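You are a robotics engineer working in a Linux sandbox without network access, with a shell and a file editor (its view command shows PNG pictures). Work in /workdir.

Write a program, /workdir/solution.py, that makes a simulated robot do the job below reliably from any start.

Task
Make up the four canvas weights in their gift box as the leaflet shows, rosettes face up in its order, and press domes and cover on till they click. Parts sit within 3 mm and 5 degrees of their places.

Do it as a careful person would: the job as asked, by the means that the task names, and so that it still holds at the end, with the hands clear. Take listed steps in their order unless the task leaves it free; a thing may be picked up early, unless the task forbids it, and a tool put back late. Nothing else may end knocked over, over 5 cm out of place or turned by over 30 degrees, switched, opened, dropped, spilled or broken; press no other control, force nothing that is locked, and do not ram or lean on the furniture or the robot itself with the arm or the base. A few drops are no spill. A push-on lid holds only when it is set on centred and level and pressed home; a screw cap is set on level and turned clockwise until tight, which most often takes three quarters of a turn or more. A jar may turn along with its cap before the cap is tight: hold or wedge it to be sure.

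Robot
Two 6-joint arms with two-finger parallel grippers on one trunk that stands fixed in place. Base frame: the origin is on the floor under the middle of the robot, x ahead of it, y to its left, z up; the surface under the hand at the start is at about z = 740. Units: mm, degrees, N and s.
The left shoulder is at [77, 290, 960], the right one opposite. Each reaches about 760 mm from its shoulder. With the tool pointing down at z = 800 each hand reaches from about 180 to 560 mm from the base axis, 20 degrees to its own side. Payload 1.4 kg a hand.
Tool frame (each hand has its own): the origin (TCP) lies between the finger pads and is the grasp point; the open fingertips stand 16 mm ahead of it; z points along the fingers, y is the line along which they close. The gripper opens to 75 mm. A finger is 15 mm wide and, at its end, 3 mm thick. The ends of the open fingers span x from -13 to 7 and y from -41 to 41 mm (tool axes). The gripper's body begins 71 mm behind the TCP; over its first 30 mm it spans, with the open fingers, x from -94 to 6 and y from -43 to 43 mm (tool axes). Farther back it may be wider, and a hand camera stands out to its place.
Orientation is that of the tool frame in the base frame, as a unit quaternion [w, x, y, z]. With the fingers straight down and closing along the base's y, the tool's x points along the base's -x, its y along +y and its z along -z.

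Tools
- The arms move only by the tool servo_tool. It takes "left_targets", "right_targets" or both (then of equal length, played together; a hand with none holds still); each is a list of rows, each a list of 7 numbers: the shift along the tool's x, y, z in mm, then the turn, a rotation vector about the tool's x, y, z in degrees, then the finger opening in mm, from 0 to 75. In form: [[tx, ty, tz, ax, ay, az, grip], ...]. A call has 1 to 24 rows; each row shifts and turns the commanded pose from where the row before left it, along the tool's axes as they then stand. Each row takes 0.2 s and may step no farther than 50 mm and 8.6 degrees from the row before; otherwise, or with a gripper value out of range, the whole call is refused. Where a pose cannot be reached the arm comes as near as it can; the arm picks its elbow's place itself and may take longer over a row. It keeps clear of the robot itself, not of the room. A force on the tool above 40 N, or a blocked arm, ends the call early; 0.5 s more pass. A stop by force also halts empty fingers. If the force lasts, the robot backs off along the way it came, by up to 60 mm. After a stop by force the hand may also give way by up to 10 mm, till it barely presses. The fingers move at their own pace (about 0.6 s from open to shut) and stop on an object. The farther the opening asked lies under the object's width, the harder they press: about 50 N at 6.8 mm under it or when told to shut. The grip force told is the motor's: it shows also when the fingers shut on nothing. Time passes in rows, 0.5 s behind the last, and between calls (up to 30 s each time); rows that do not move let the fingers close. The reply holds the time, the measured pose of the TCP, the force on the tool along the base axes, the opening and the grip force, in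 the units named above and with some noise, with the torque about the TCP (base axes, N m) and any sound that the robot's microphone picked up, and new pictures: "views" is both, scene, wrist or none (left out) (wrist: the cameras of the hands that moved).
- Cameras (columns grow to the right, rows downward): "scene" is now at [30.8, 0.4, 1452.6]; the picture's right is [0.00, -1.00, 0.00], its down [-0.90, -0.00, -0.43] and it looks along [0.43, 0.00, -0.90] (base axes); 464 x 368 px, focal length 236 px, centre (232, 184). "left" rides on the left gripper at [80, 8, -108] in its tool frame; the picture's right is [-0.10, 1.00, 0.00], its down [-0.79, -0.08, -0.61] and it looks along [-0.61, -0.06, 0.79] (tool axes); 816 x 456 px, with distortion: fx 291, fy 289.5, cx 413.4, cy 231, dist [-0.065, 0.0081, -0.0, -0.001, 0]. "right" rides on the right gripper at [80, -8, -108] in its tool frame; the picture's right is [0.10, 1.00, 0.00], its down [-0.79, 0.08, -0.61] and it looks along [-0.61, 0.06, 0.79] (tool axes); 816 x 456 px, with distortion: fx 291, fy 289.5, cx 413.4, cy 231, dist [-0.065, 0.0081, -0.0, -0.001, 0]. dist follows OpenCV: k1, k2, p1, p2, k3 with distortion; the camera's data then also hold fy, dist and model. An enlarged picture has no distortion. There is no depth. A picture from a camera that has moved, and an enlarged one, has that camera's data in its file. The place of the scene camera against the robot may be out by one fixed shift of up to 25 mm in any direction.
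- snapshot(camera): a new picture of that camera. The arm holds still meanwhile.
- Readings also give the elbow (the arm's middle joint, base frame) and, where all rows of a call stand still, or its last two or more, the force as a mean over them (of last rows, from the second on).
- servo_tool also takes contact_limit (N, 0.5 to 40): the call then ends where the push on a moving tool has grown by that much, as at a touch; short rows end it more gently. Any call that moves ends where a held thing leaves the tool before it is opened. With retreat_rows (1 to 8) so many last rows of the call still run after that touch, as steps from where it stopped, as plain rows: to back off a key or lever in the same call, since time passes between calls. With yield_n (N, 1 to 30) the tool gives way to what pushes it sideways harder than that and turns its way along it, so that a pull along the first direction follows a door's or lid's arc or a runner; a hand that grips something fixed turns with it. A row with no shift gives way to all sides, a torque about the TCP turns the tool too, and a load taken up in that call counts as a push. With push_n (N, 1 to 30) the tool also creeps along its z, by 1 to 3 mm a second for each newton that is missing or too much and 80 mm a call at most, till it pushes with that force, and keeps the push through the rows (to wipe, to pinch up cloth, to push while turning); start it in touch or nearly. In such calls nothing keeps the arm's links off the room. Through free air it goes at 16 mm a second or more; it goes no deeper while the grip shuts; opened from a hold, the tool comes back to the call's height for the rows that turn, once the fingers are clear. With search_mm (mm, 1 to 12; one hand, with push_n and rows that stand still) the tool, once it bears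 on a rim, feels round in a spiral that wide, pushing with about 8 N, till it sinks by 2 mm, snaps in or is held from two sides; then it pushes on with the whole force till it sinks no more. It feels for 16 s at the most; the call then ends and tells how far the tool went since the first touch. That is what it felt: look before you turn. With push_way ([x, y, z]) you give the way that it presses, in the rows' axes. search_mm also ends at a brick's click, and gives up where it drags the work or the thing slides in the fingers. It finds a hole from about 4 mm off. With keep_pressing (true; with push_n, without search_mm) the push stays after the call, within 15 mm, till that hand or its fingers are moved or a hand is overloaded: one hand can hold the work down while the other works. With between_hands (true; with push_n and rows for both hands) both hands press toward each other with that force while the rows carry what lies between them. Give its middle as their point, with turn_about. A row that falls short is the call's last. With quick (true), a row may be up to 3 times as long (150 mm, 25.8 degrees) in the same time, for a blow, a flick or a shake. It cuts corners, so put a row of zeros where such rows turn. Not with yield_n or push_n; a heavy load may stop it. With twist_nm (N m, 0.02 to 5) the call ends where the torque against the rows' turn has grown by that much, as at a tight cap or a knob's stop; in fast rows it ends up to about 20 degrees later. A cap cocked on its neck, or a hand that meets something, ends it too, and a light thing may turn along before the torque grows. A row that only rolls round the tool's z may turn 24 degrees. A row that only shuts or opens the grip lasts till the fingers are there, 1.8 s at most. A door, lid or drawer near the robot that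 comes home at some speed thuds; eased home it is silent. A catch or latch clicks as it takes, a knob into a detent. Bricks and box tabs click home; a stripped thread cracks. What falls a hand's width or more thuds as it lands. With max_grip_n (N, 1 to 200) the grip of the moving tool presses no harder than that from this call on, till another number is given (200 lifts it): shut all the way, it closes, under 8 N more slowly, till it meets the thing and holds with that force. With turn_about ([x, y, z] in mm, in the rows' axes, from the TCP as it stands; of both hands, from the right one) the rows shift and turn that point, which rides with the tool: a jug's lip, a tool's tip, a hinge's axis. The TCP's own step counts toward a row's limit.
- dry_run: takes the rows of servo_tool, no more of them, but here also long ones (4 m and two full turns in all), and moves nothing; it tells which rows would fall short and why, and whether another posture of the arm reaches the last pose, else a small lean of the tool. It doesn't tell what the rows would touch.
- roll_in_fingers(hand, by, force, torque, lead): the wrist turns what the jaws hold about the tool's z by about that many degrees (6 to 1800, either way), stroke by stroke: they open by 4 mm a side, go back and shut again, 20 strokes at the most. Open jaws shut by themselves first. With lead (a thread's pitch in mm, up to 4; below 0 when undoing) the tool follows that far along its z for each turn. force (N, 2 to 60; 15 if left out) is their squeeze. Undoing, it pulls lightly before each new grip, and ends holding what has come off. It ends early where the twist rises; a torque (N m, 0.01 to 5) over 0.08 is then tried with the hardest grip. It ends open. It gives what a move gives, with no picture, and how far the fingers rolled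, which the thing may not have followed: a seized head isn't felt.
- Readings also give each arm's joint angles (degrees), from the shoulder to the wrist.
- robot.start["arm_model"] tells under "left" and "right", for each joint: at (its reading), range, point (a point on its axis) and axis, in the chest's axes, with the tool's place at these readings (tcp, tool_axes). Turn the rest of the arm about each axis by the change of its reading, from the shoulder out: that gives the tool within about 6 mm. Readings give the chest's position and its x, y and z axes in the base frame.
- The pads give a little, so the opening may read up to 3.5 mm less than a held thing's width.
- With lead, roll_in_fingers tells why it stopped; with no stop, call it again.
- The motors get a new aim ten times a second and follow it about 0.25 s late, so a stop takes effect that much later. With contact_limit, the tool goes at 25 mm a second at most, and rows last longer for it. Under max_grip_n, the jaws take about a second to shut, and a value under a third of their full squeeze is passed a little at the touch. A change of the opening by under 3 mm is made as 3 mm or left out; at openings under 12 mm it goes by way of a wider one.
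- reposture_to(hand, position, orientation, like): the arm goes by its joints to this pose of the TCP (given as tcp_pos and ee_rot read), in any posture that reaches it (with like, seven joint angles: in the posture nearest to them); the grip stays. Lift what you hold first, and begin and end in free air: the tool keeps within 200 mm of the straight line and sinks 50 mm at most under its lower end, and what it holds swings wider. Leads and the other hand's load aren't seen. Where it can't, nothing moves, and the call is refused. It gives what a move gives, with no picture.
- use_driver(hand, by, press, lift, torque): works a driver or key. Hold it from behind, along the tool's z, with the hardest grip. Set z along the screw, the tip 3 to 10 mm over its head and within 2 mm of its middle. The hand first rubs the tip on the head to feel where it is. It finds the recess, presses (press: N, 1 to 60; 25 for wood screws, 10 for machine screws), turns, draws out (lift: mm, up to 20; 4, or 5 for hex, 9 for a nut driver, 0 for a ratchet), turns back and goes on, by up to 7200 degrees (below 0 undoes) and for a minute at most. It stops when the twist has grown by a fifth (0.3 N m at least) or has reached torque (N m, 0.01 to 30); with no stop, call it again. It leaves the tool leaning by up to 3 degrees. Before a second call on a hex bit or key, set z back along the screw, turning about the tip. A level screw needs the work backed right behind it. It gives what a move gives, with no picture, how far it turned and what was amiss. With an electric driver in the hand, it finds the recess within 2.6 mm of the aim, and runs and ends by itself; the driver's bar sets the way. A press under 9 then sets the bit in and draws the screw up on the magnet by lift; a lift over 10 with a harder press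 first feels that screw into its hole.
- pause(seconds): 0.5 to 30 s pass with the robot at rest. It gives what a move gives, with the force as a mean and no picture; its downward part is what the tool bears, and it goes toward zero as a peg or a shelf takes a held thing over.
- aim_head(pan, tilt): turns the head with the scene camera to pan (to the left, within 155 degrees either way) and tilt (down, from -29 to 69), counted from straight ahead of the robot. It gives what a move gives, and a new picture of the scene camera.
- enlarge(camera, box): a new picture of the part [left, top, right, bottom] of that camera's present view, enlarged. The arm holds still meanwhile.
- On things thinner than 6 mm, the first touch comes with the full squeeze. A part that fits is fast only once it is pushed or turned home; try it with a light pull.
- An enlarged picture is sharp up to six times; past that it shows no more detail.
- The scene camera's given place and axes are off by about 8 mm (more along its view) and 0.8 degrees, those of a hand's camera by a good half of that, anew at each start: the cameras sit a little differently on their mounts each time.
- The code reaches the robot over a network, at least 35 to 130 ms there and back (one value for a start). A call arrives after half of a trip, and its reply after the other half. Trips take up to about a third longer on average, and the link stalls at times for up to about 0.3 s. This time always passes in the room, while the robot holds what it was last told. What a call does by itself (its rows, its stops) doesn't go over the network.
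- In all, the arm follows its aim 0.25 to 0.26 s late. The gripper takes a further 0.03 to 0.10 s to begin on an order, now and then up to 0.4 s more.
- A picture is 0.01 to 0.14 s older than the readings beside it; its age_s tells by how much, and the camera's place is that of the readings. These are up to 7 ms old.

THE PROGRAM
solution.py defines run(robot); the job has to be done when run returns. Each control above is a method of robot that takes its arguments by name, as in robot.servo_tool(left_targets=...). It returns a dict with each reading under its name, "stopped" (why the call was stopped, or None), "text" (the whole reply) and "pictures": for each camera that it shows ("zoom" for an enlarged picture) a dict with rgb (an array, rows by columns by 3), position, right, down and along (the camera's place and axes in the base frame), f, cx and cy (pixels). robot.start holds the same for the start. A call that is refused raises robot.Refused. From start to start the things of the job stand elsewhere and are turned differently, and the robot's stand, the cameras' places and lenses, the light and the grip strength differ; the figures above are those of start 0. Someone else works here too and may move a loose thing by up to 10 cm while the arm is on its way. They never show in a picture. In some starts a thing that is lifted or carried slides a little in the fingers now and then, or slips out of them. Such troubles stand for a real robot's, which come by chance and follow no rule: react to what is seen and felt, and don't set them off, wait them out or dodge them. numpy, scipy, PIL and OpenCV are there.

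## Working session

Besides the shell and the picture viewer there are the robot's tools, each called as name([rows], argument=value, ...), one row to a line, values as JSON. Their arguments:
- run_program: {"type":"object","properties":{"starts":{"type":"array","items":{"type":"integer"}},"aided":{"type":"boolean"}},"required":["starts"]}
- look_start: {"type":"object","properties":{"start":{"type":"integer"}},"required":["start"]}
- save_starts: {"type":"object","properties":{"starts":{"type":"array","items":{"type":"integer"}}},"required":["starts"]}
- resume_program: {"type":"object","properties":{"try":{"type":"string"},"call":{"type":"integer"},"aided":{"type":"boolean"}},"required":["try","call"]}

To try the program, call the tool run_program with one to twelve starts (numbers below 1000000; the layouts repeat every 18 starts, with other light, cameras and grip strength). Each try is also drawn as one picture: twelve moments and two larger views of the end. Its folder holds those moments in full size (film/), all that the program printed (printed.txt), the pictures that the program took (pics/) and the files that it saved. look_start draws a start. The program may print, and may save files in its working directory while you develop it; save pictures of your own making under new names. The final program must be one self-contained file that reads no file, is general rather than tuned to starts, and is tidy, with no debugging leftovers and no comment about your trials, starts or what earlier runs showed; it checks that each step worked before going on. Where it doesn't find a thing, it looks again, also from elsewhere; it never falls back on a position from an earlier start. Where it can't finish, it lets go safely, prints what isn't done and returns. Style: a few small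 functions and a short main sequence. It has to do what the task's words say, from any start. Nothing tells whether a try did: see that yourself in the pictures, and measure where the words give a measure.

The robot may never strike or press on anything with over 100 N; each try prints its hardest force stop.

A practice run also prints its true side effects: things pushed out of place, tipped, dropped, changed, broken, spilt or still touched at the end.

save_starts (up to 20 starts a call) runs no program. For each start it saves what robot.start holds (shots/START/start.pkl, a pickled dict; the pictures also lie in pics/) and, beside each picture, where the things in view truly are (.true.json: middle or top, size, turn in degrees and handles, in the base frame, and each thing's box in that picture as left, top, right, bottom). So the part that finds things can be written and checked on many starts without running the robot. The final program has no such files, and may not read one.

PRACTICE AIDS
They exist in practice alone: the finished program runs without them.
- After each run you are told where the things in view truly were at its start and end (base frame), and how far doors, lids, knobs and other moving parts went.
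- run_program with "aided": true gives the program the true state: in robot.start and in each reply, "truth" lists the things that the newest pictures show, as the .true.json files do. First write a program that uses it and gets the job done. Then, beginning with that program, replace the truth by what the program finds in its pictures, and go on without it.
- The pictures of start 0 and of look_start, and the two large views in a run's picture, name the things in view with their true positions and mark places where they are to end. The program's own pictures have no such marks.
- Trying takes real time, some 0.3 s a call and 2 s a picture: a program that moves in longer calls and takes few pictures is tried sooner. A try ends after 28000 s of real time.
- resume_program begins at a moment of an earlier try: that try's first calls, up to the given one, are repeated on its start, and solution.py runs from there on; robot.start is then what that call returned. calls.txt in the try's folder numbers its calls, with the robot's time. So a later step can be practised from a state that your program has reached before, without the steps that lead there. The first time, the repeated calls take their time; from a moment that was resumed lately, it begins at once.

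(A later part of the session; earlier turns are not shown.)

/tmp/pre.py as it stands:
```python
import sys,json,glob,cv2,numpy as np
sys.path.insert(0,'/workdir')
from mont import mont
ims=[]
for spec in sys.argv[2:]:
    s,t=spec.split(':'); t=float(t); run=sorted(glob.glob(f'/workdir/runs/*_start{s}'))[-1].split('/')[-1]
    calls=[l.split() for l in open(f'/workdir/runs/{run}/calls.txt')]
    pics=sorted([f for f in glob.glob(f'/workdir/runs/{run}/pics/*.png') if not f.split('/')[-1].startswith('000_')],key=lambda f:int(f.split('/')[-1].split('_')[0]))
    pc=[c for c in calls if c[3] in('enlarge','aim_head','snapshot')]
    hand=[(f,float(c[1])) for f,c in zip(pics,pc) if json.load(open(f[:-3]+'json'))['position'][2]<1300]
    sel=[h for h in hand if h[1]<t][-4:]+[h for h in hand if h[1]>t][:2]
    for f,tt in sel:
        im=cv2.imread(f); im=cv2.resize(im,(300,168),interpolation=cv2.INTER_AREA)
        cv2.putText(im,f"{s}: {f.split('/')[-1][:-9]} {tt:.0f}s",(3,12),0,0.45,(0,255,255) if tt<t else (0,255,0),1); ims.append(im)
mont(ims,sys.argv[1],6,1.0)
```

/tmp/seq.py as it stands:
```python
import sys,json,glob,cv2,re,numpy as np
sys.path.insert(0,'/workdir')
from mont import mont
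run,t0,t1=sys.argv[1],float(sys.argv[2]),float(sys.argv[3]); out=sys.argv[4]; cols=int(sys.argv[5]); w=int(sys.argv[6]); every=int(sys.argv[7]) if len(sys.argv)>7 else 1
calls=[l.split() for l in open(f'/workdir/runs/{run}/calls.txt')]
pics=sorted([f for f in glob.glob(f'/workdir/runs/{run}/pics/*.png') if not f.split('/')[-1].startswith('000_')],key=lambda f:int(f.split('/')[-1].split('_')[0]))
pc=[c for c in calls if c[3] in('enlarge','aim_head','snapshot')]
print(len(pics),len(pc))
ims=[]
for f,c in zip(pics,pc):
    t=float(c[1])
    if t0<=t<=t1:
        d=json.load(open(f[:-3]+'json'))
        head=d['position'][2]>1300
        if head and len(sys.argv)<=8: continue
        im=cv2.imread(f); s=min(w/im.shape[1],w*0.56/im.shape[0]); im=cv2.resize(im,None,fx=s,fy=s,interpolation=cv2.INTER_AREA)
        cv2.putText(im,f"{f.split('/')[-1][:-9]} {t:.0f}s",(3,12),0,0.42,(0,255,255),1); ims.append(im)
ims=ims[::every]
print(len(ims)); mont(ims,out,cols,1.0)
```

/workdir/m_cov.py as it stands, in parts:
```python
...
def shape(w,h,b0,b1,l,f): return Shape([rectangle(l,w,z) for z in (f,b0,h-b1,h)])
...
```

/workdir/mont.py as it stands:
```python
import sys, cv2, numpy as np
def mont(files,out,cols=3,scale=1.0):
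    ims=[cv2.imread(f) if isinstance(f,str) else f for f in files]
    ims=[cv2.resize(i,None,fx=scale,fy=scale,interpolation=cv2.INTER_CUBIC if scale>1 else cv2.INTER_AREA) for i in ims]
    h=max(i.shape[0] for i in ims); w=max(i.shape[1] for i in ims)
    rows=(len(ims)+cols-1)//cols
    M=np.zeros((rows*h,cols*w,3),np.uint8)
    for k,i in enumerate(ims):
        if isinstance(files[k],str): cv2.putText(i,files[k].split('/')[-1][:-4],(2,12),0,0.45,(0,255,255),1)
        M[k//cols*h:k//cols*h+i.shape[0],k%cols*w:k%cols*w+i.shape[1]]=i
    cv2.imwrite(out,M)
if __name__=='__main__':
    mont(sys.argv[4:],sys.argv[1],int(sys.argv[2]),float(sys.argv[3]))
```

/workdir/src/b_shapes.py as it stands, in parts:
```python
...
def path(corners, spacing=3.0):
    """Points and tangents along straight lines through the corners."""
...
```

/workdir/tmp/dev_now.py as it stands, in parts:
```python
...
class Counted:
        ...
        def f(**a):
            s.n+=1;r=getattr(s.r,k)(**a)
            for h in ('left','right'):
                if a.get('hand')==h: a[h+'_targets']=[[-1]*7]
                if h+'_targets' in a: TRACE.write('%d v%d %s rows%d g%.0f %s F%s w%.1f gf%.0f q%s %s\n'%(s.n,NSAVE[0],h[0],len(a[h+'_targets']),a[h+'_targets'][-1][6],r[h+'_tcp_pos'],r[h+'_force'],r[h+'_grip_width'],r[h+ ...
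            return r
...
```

View /tmp/ends_a.png

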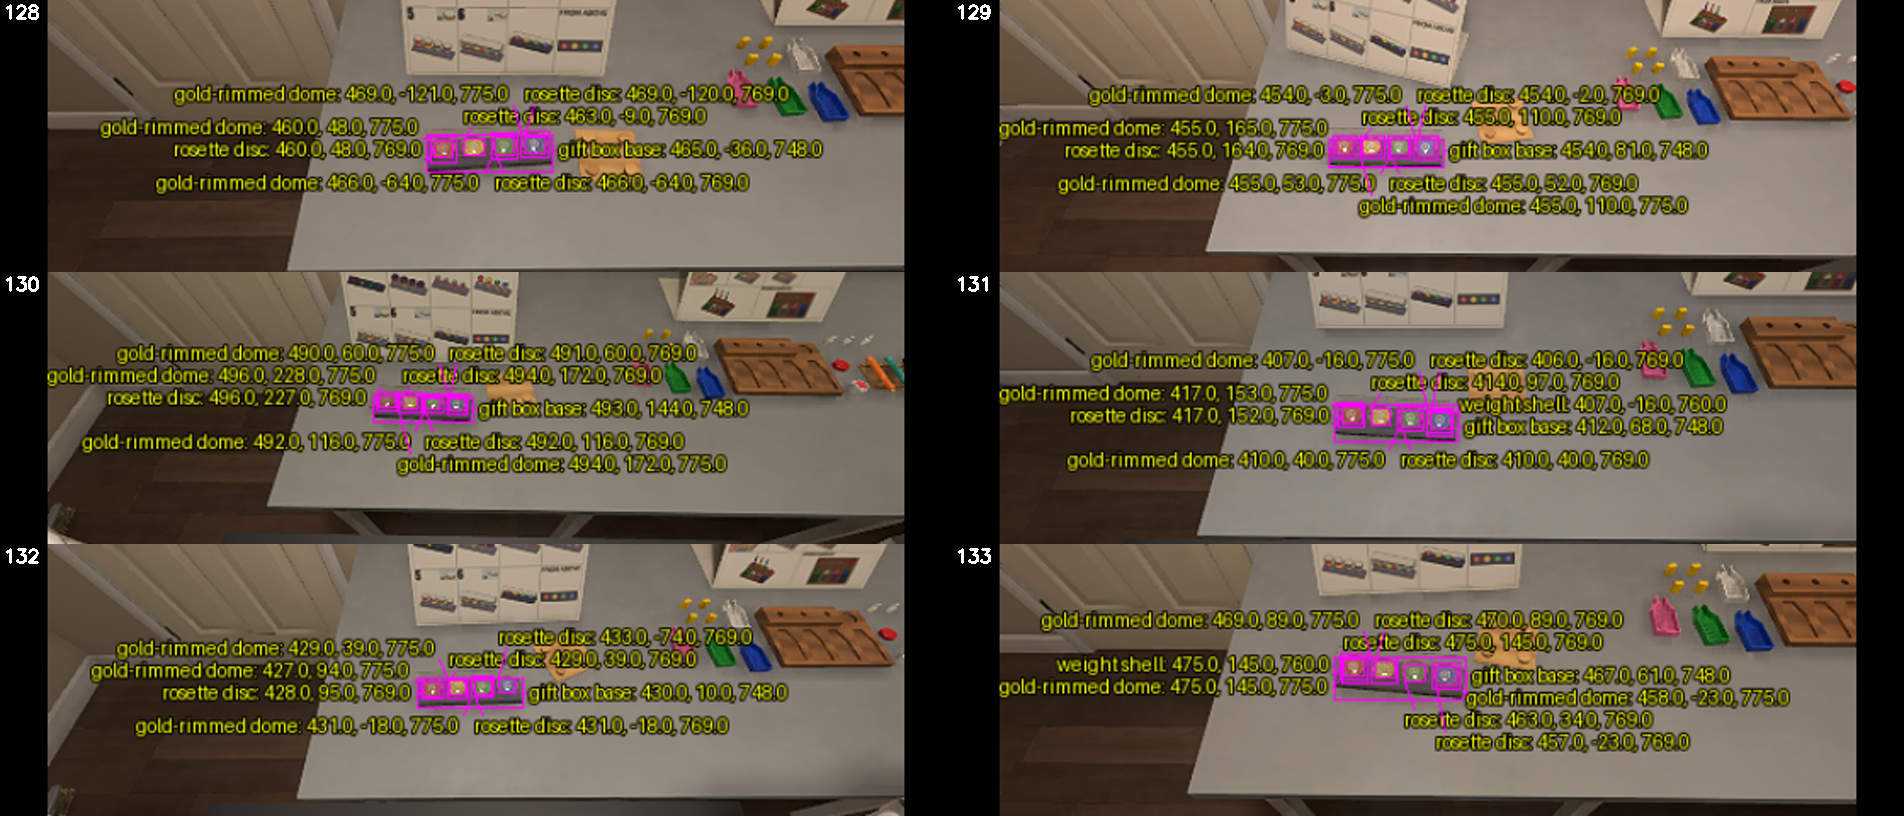

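View /tmp/ends_b.png

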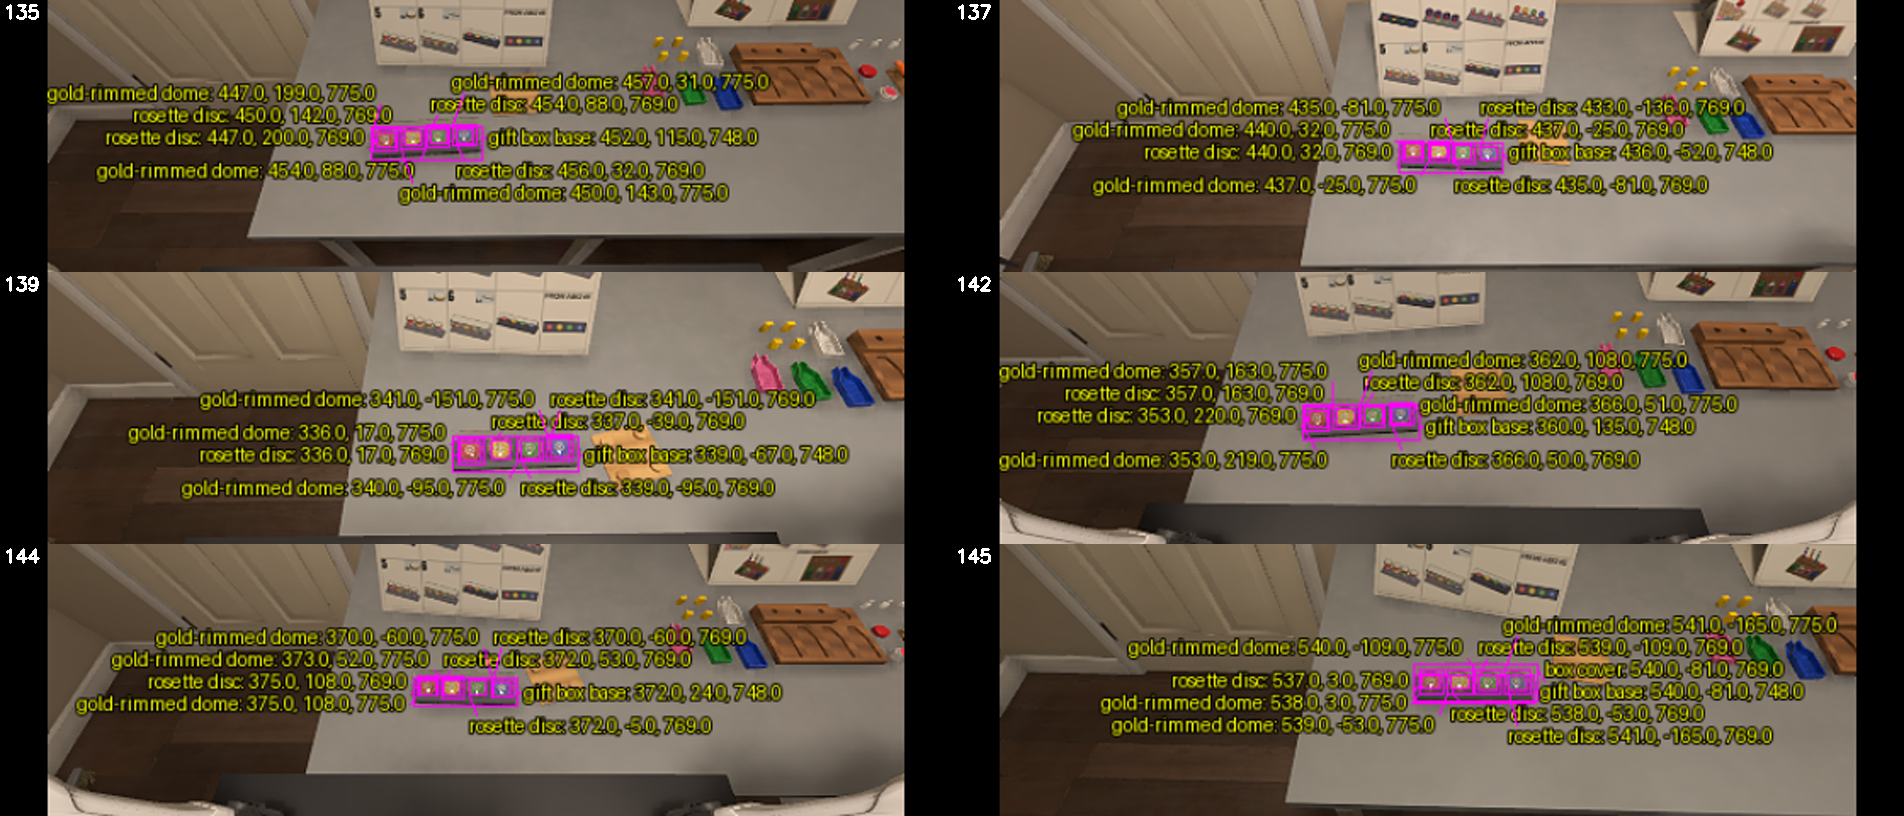

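```bash
cd /workdir && cat > /tmp/last.py <<'E'
import cv2,sys,glob,numpy as np
sys.path.insert(0,'/workdir')
from mont import mont
S=[128,129,130,131,132,133,135,137,139,142,144,145]
ims=[]
for s in S:
    pics=sorted(glob.glob(f'/workdir/runs/069_start{s}/pics/*.png'),key=lambda f:int(f.split('/')[-1].split('_')[0]))
    im=cv2.imread(pics[-1]); k=min(620/im.shape[1],340/im.shape[0]); im=cv2.resize(im,None,fx=k,fy=k,interpolation=cv2.INTER_AREA)
    cv2.putText(im,f"{s} {pics[-1].split('/')[-1]}",(3,18),0,0.6,(0,255,255),2); ims.append(im)
mont(ims,'/tmp/last.jpg',3,1.0)
E
python /tmp/last.py; python /tmp/pre.py /tmp/pre_a.jpg 128:1094.9 129:1016.7 131:1085.6 132:465.5 135:352.3 135:406.3 135:507.7; python /tmp/pre.py /tmp/pre_b.jpg 139:211.4 142:510.3 144:1054.3 145:499 145:1060.8 145:1668.1
```

```text
(no output)
```

View /tmp/last.jpg

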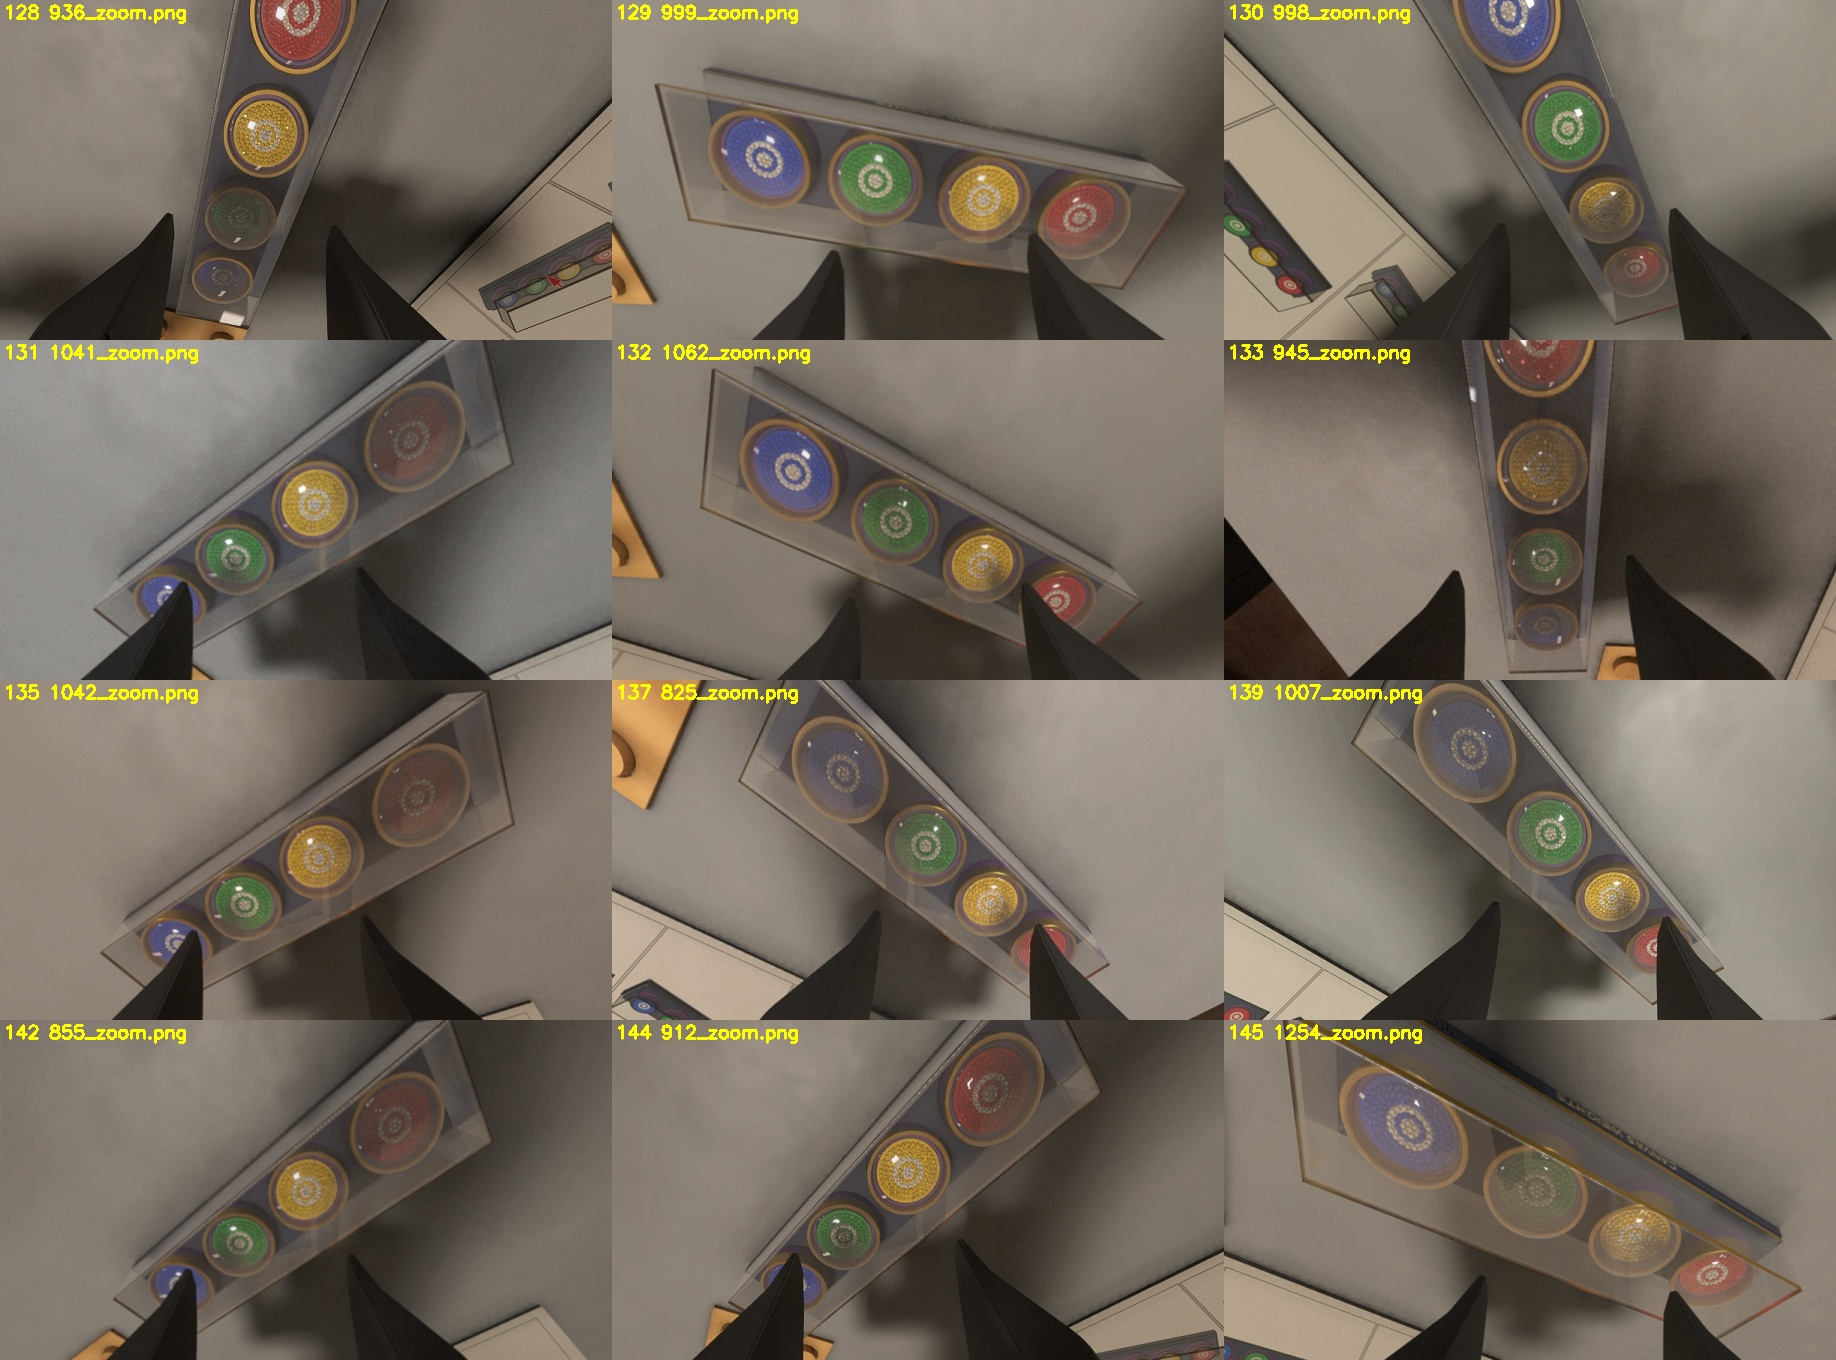

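View /tmp/pre_a.jpg

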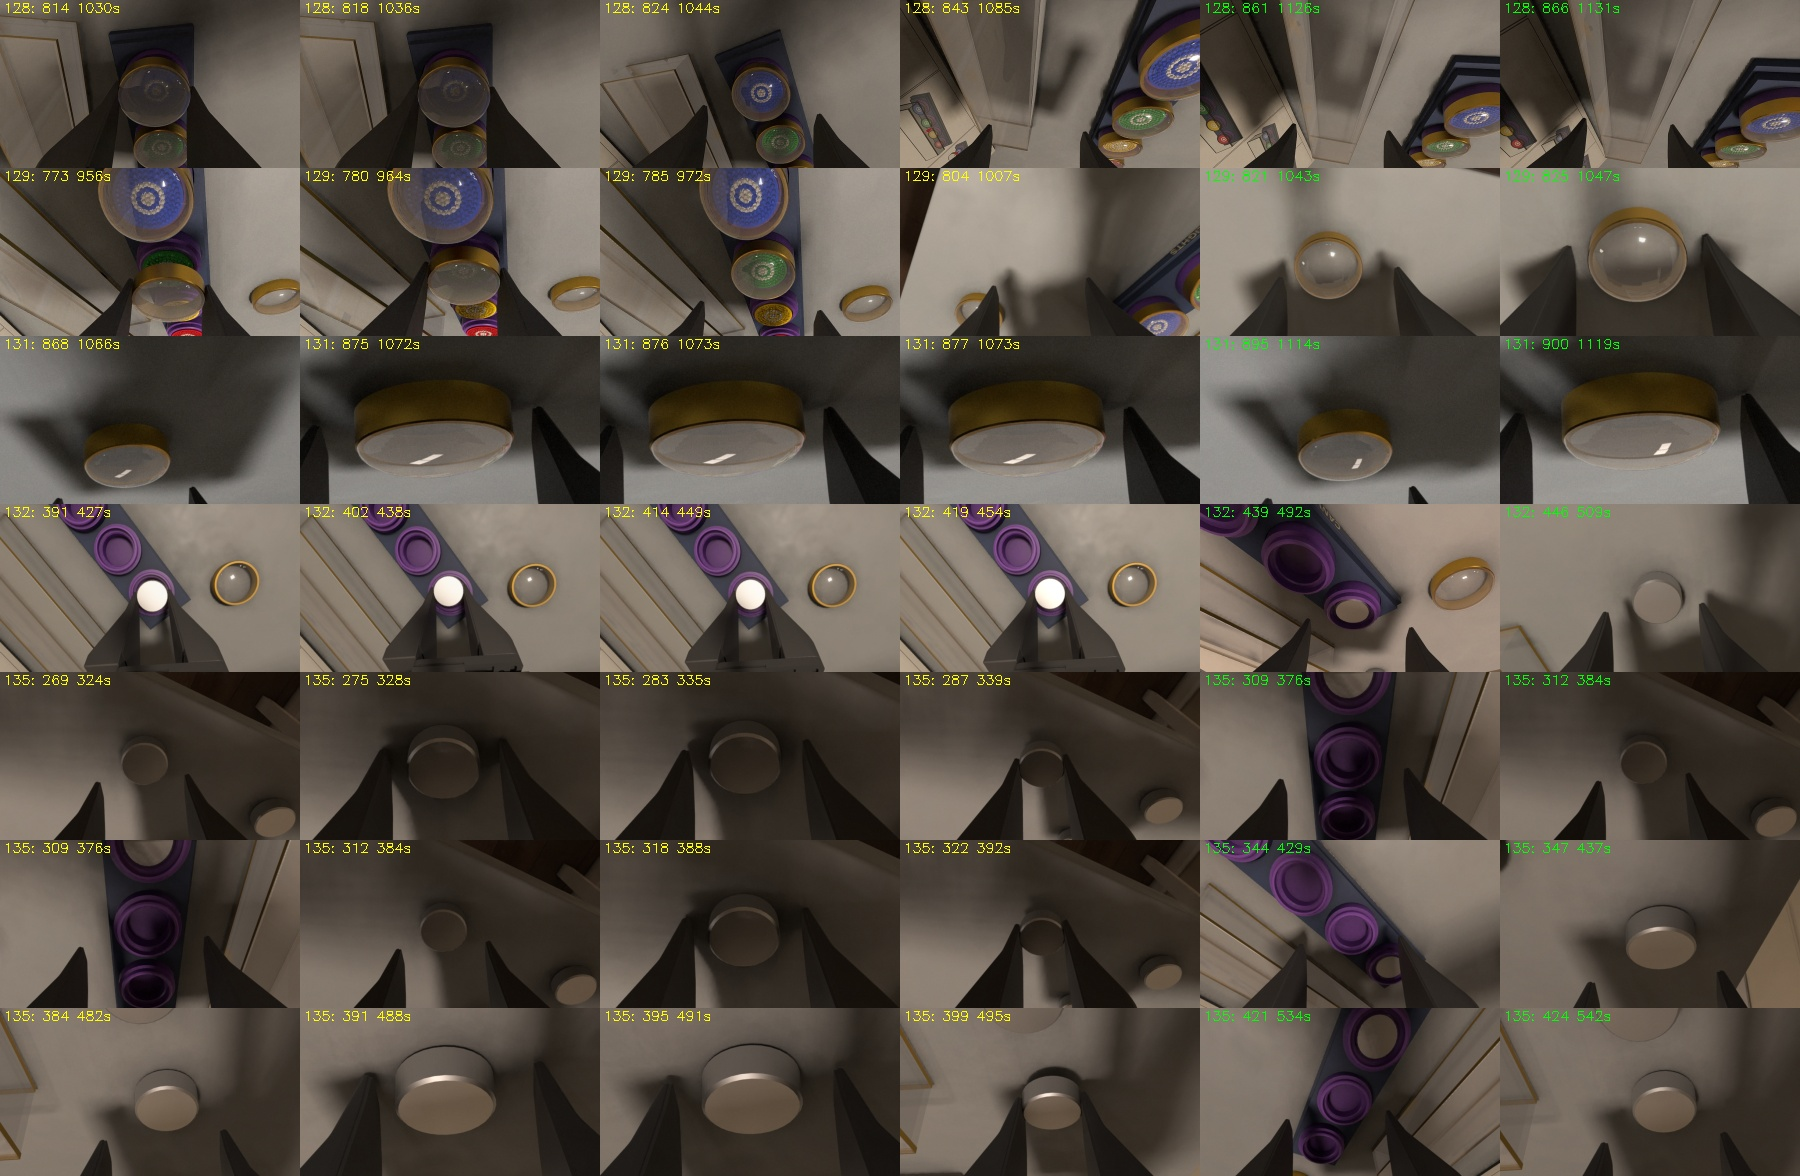

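View /tmp/pre_b.jpg

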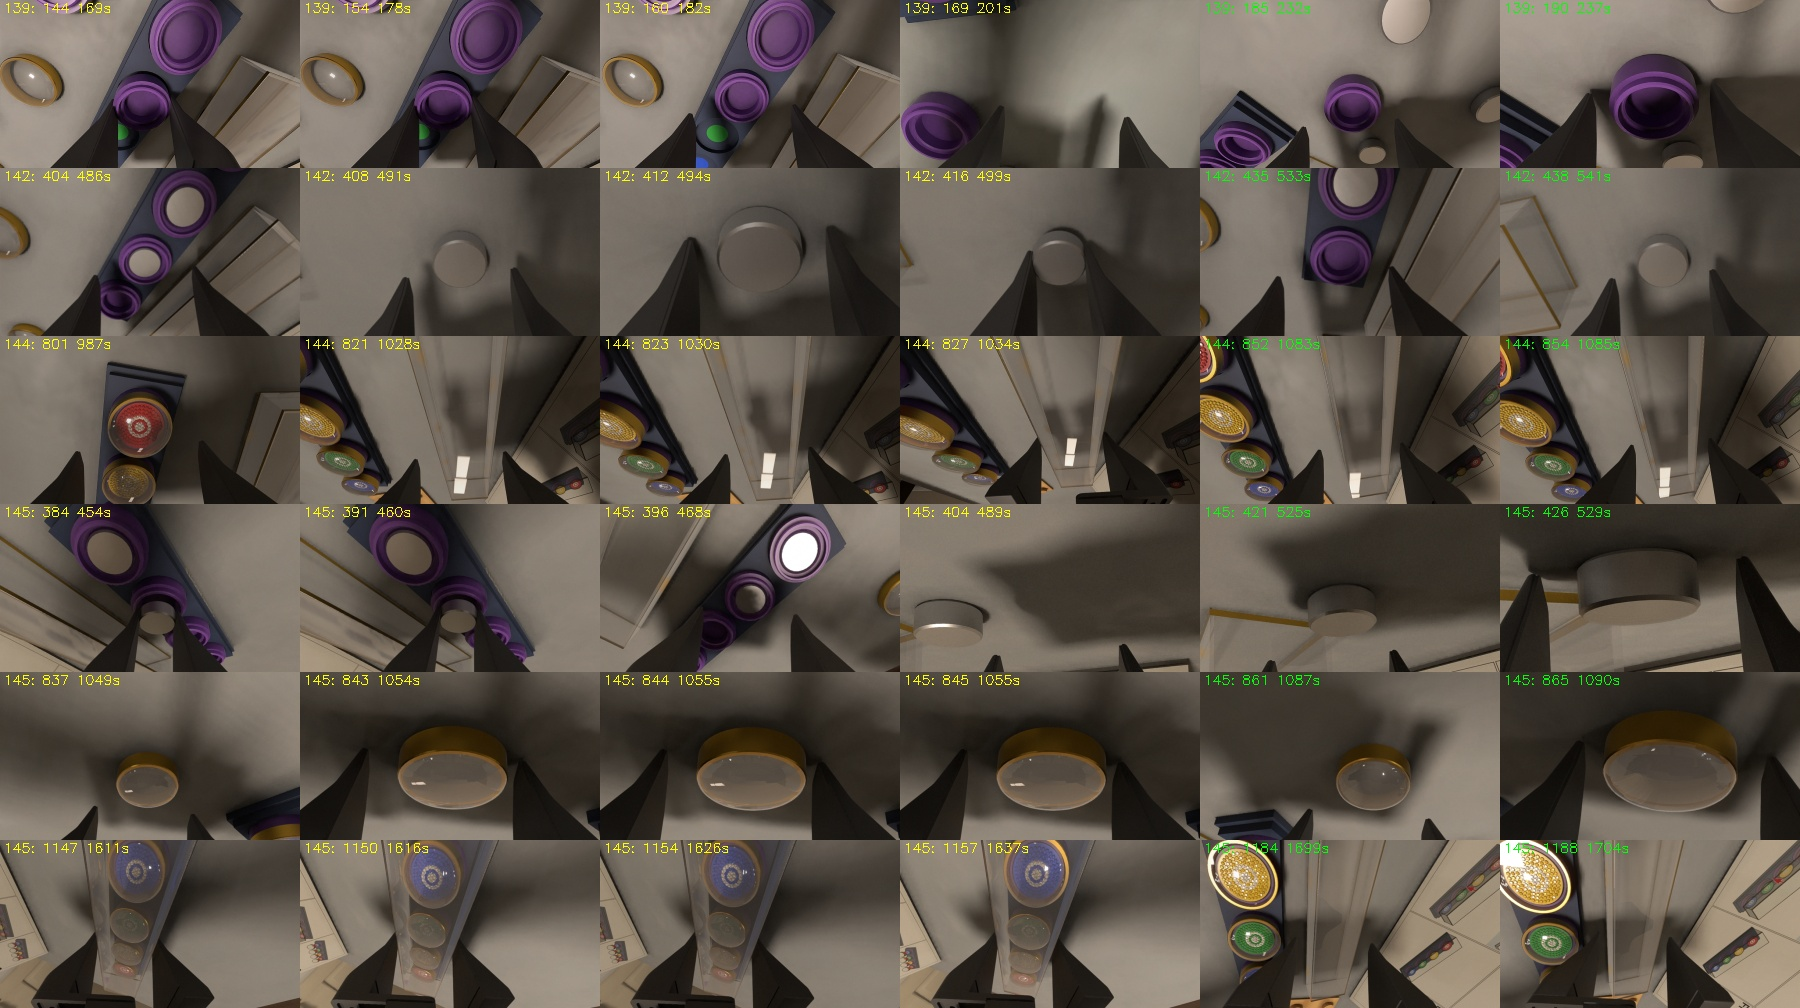

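```bash
cd /workdir && awk '$2>445 && $2<467' runs/069_start132/calls.txt | tr '\n' ';'; echo; echo; awk '$2>1030 && $2<1056' runs/069_start144/calls.txt | tr '\n' ';'; echo; echo; awk '$2>335 && $2<354' runs/069_start135/calls.txt | tr '\n' ';'; echo; echo; awk '$2>494 && $2<512' runs/069_start142/calls.txt | tr '\n' ';'; echo; python /tmp/seq.py 069_start132 360 495 /tmp/s132.jpg 5 370; python /tmp/seq.py 069_start145 1400 1860 /tmp/s145.jpg 7 265 2; python /tmp/seq.py 069_start144 1025 1100 /tmp/s144.jpg 4 460
```

```text
372 445.9 s servo_tool;373 446.9 s servo_tool;374 447.9 s servo_tool;375 448.9 s servo_tool;376 448.9 s enlarge;377 450.8 s servo_tool;378 451.8 s servo_tool;379 452.8 s servo_tool;380 453.7 s servo_tool;381 453.8 s enlarge;382 455.9 s servo_tool;383 457.3 s servo_tool;384 462.7 s servo_tool;385 464.7 s servo_tool;386 465.4 s reposture_to;387 465.5 s enlarge;388 465.6 s enlarge;389 465.6 s enlarge;390 465.7 s enlarge;391 465.8 s enlarge;392 465.8 s enlarge;393 465.9 s enlarge;394 466.0 s enlarge;

768 1030.2 s servo_tool;769 1030.3 s enlarge;770 1031.9 s servo_tool;771 1032.9 s servo_tool;772 1033.9 s servo_tool;773 1034.0 s enlarge;774 1035.0 s reposture_to;775 1036.7 s servo_tool;776 1037.9 s servo_tool;777 1040.4 s servo_tool;778 1041.2 s reposture_to;779 1042.4 s servo_tool;780 1044.0 s servo_tool;781 1049.5 s servo_tool;782 1053.3 s servo_tool;783 1054.2 s reposture_to;784 1054.3 s enlarge;785 1054.4 s enlarge;786 1054.5 s enlarge;787 1054.6 s enlarge;788 1054.8 s enlarge;789 1054.9 s enlarge;790 1055.0 s enlarge;791 1055.1 s enlarge;

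252 335.8 s reposture_to;253 337.8 s servo_tool;254 338.9 s servo_tool;255 339.0 s enlarge;256 341.6 s servo_tool;257 342.3 s reposture_to;258 343.3 s servo_tool;259 344.7 s servo_tool;260 350.1 s servo_tool;261 351.4 s servo_tool;262 352.2 s reposture_to;263 352.3 s enlarge;264 352.4 s enlarge;265 352.4 s enlarge;266 352.5 s enlarge;267 352.6 s enlarge;268 352.6 s enlarge;269 352.7 s enlarge;270 352.8 s enlarge;

370 494.4 s servo_tool;371 494.5 s enlarge;372 495.5 s reposture_to;373 497.5 s servo_tool;374 498.7 s servo_tool;375 498.8 s enlarge;376 501.2 s servo_tool;377 502.1 s reposture_to;378 503.1 s servo_tool;379 504.5 s servo_tool;380 509.3 s servo_tool;381 510.2 s reposture_to;382 510.3 s enlarge;383 510.4 s enlarge;384 510.5 s enlarge;385 510.6 s enlarge;386 510.7 s enlarge;387 510.8 s enlarge;388 510.9 s enlarge;389 511.1 s enlarge;
204 204
13
290 290
18
192 192
7
```

View /tmp/s132.jpg

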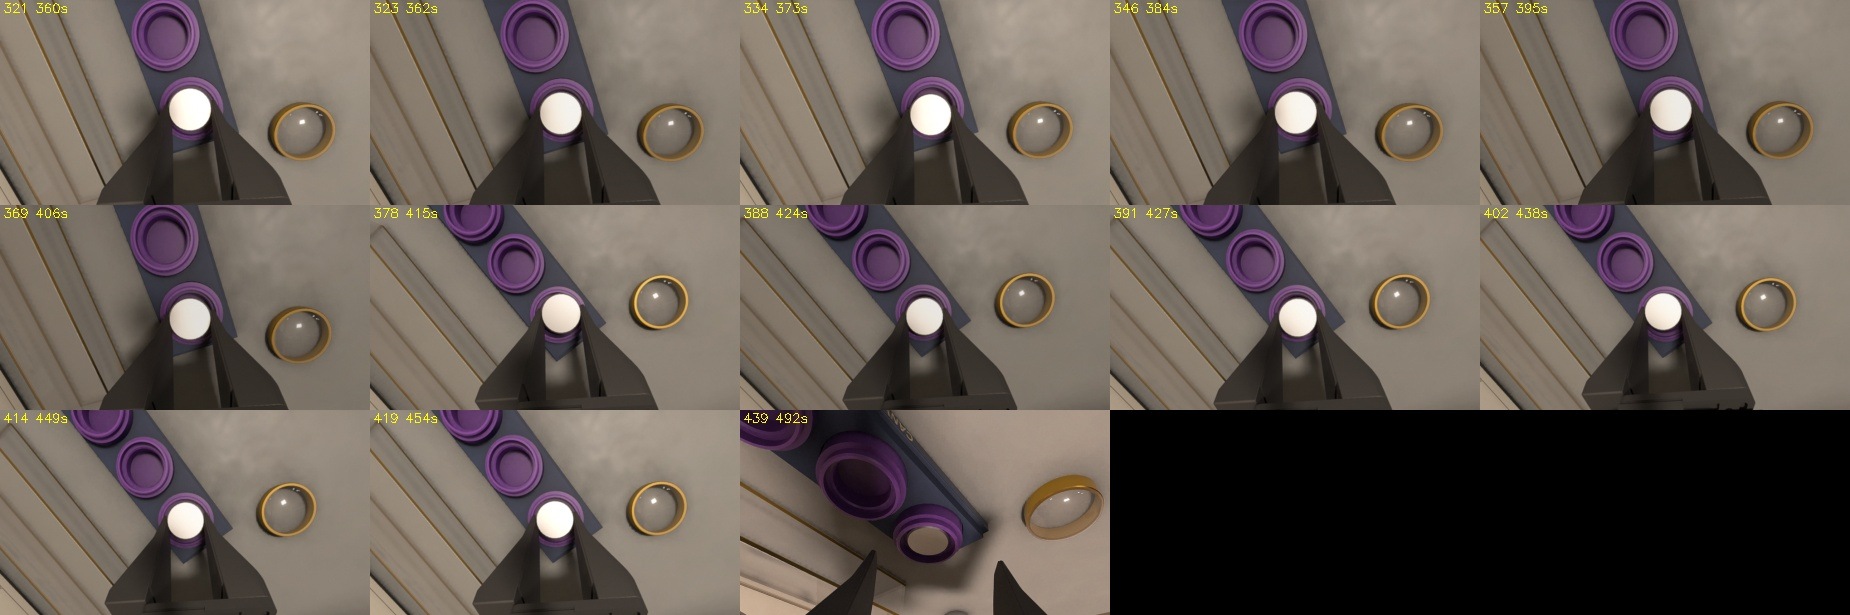

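View /tmp/s145.jpg

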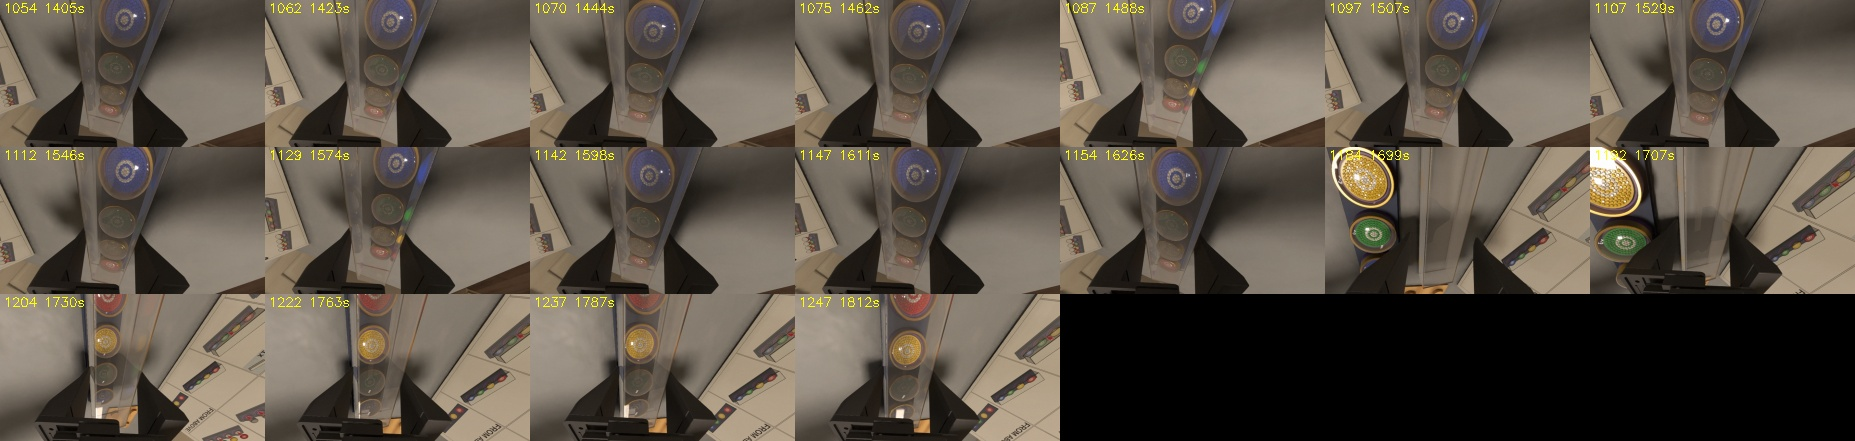

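View /tmp/s144.jpg

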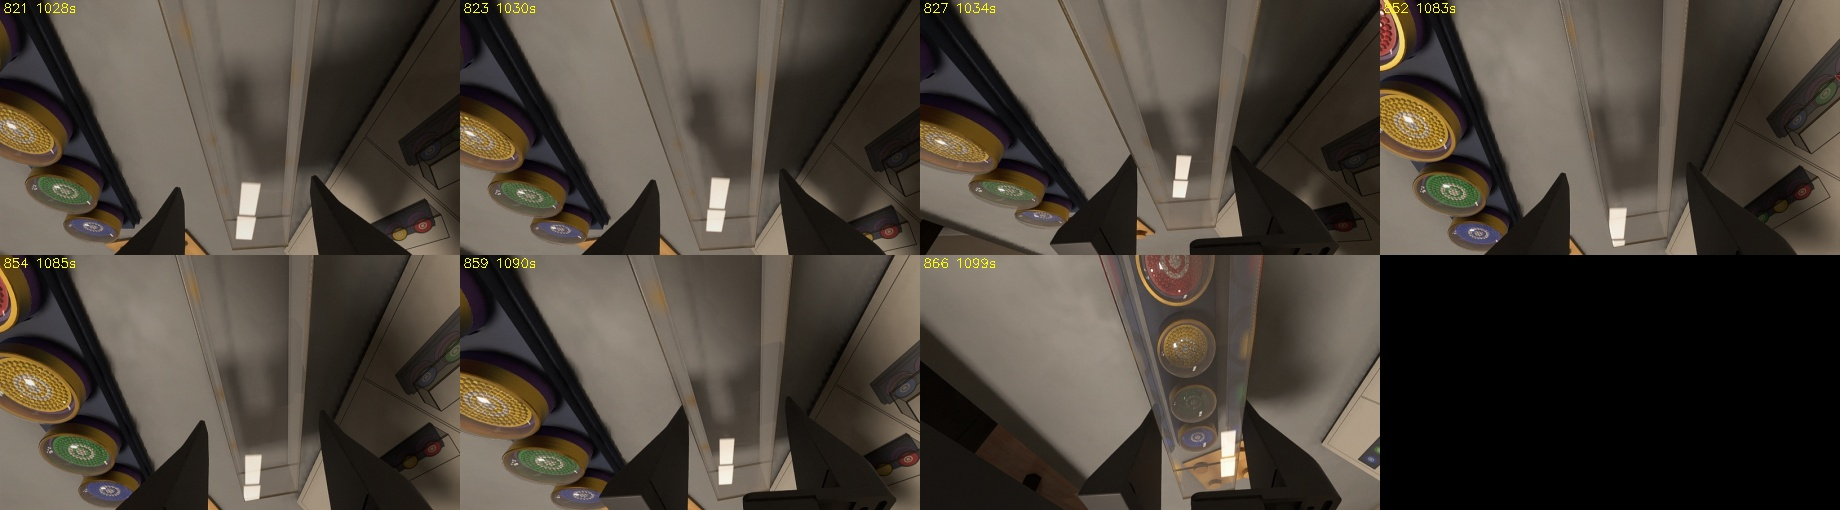

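```bash
cd /workdir && cat > /tmp/tol.py <<'E'
import numpy as np
D={128:((465,-36,-87),"466 -64 467 -64 460 48 463 -8 463 -9 459 48 469 -120 469 -121"),
129:((454,81,-90),"454 -3 455 164 455 110 454 110 455 53 454 53 455 52 455 165 454 -2"),
130:((493,144,-92),"496 228 490 60 496 227 492 116 495 228 494 172 491 60"),
131:((412,68,-94),"417 153 407 -17 417 152 407 -16 414 97 414 96 410 40 413 96 406 -16"),
132:((430,10,-88),"431 -18 428 94 428 95 427 94 433 -73 429 39 433 -74 432 -17"),
133:((467,61,-96),"464 33 463 33 475 145 458 -23 470 89 469 89 463 34 457 -23"),
135:((452,115,-87),"450 143 457 32 447 200 457 31 446 200 450 142 447 199 454 87 454 88 456 32"),
137:((436,-52,-92),"435 -81 440 33 440 32 437 -25 433 -137 438 -25 433 -136"),
139:((339,-67,-88),"336 17 337 -38 338 -39 341 -151 337 -39 340 -95 339 -95"),
142:((360,135,-86),"366 51 362 107 353 220 357 163 366 52 362 108 353 219 366 50"),
144:((372,24,-92),"371 -4 370 -4 375 108 370 -60 372 53 373 52 374 108 372 -5 373 53"),
145:((540,-81,-89),"540 -109 537 3 538 3 538 -53 539 -54 541 -165 539 -109 539 -53")}
for s,((x,y,a),t) in D.items():
    P=np.array(t.split(),float).reshape(-1,2); u=np.array([np.cos(np.radians(a)),np.sin(np.radians(a))])
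    Q=np.array([(x,y)+k*u for k in(-84,-28,28,84)])
    print(s,round(np.linalg.norm(P[:,None]-Q,axis=2).min(1).max(),1))
E
python /tmp/tol.py; cmp solution.py runs/069_start145/solution.py && echo "solution.py is the tested file"
```

```text
128 1.6
129 1.4
130 1.0
131 1.5
132 1.4
133 1.4
135 2.0
137 1.5
139 1.4
142 1.7
144 1.4
145 1.5
solution.py is the tested file
```

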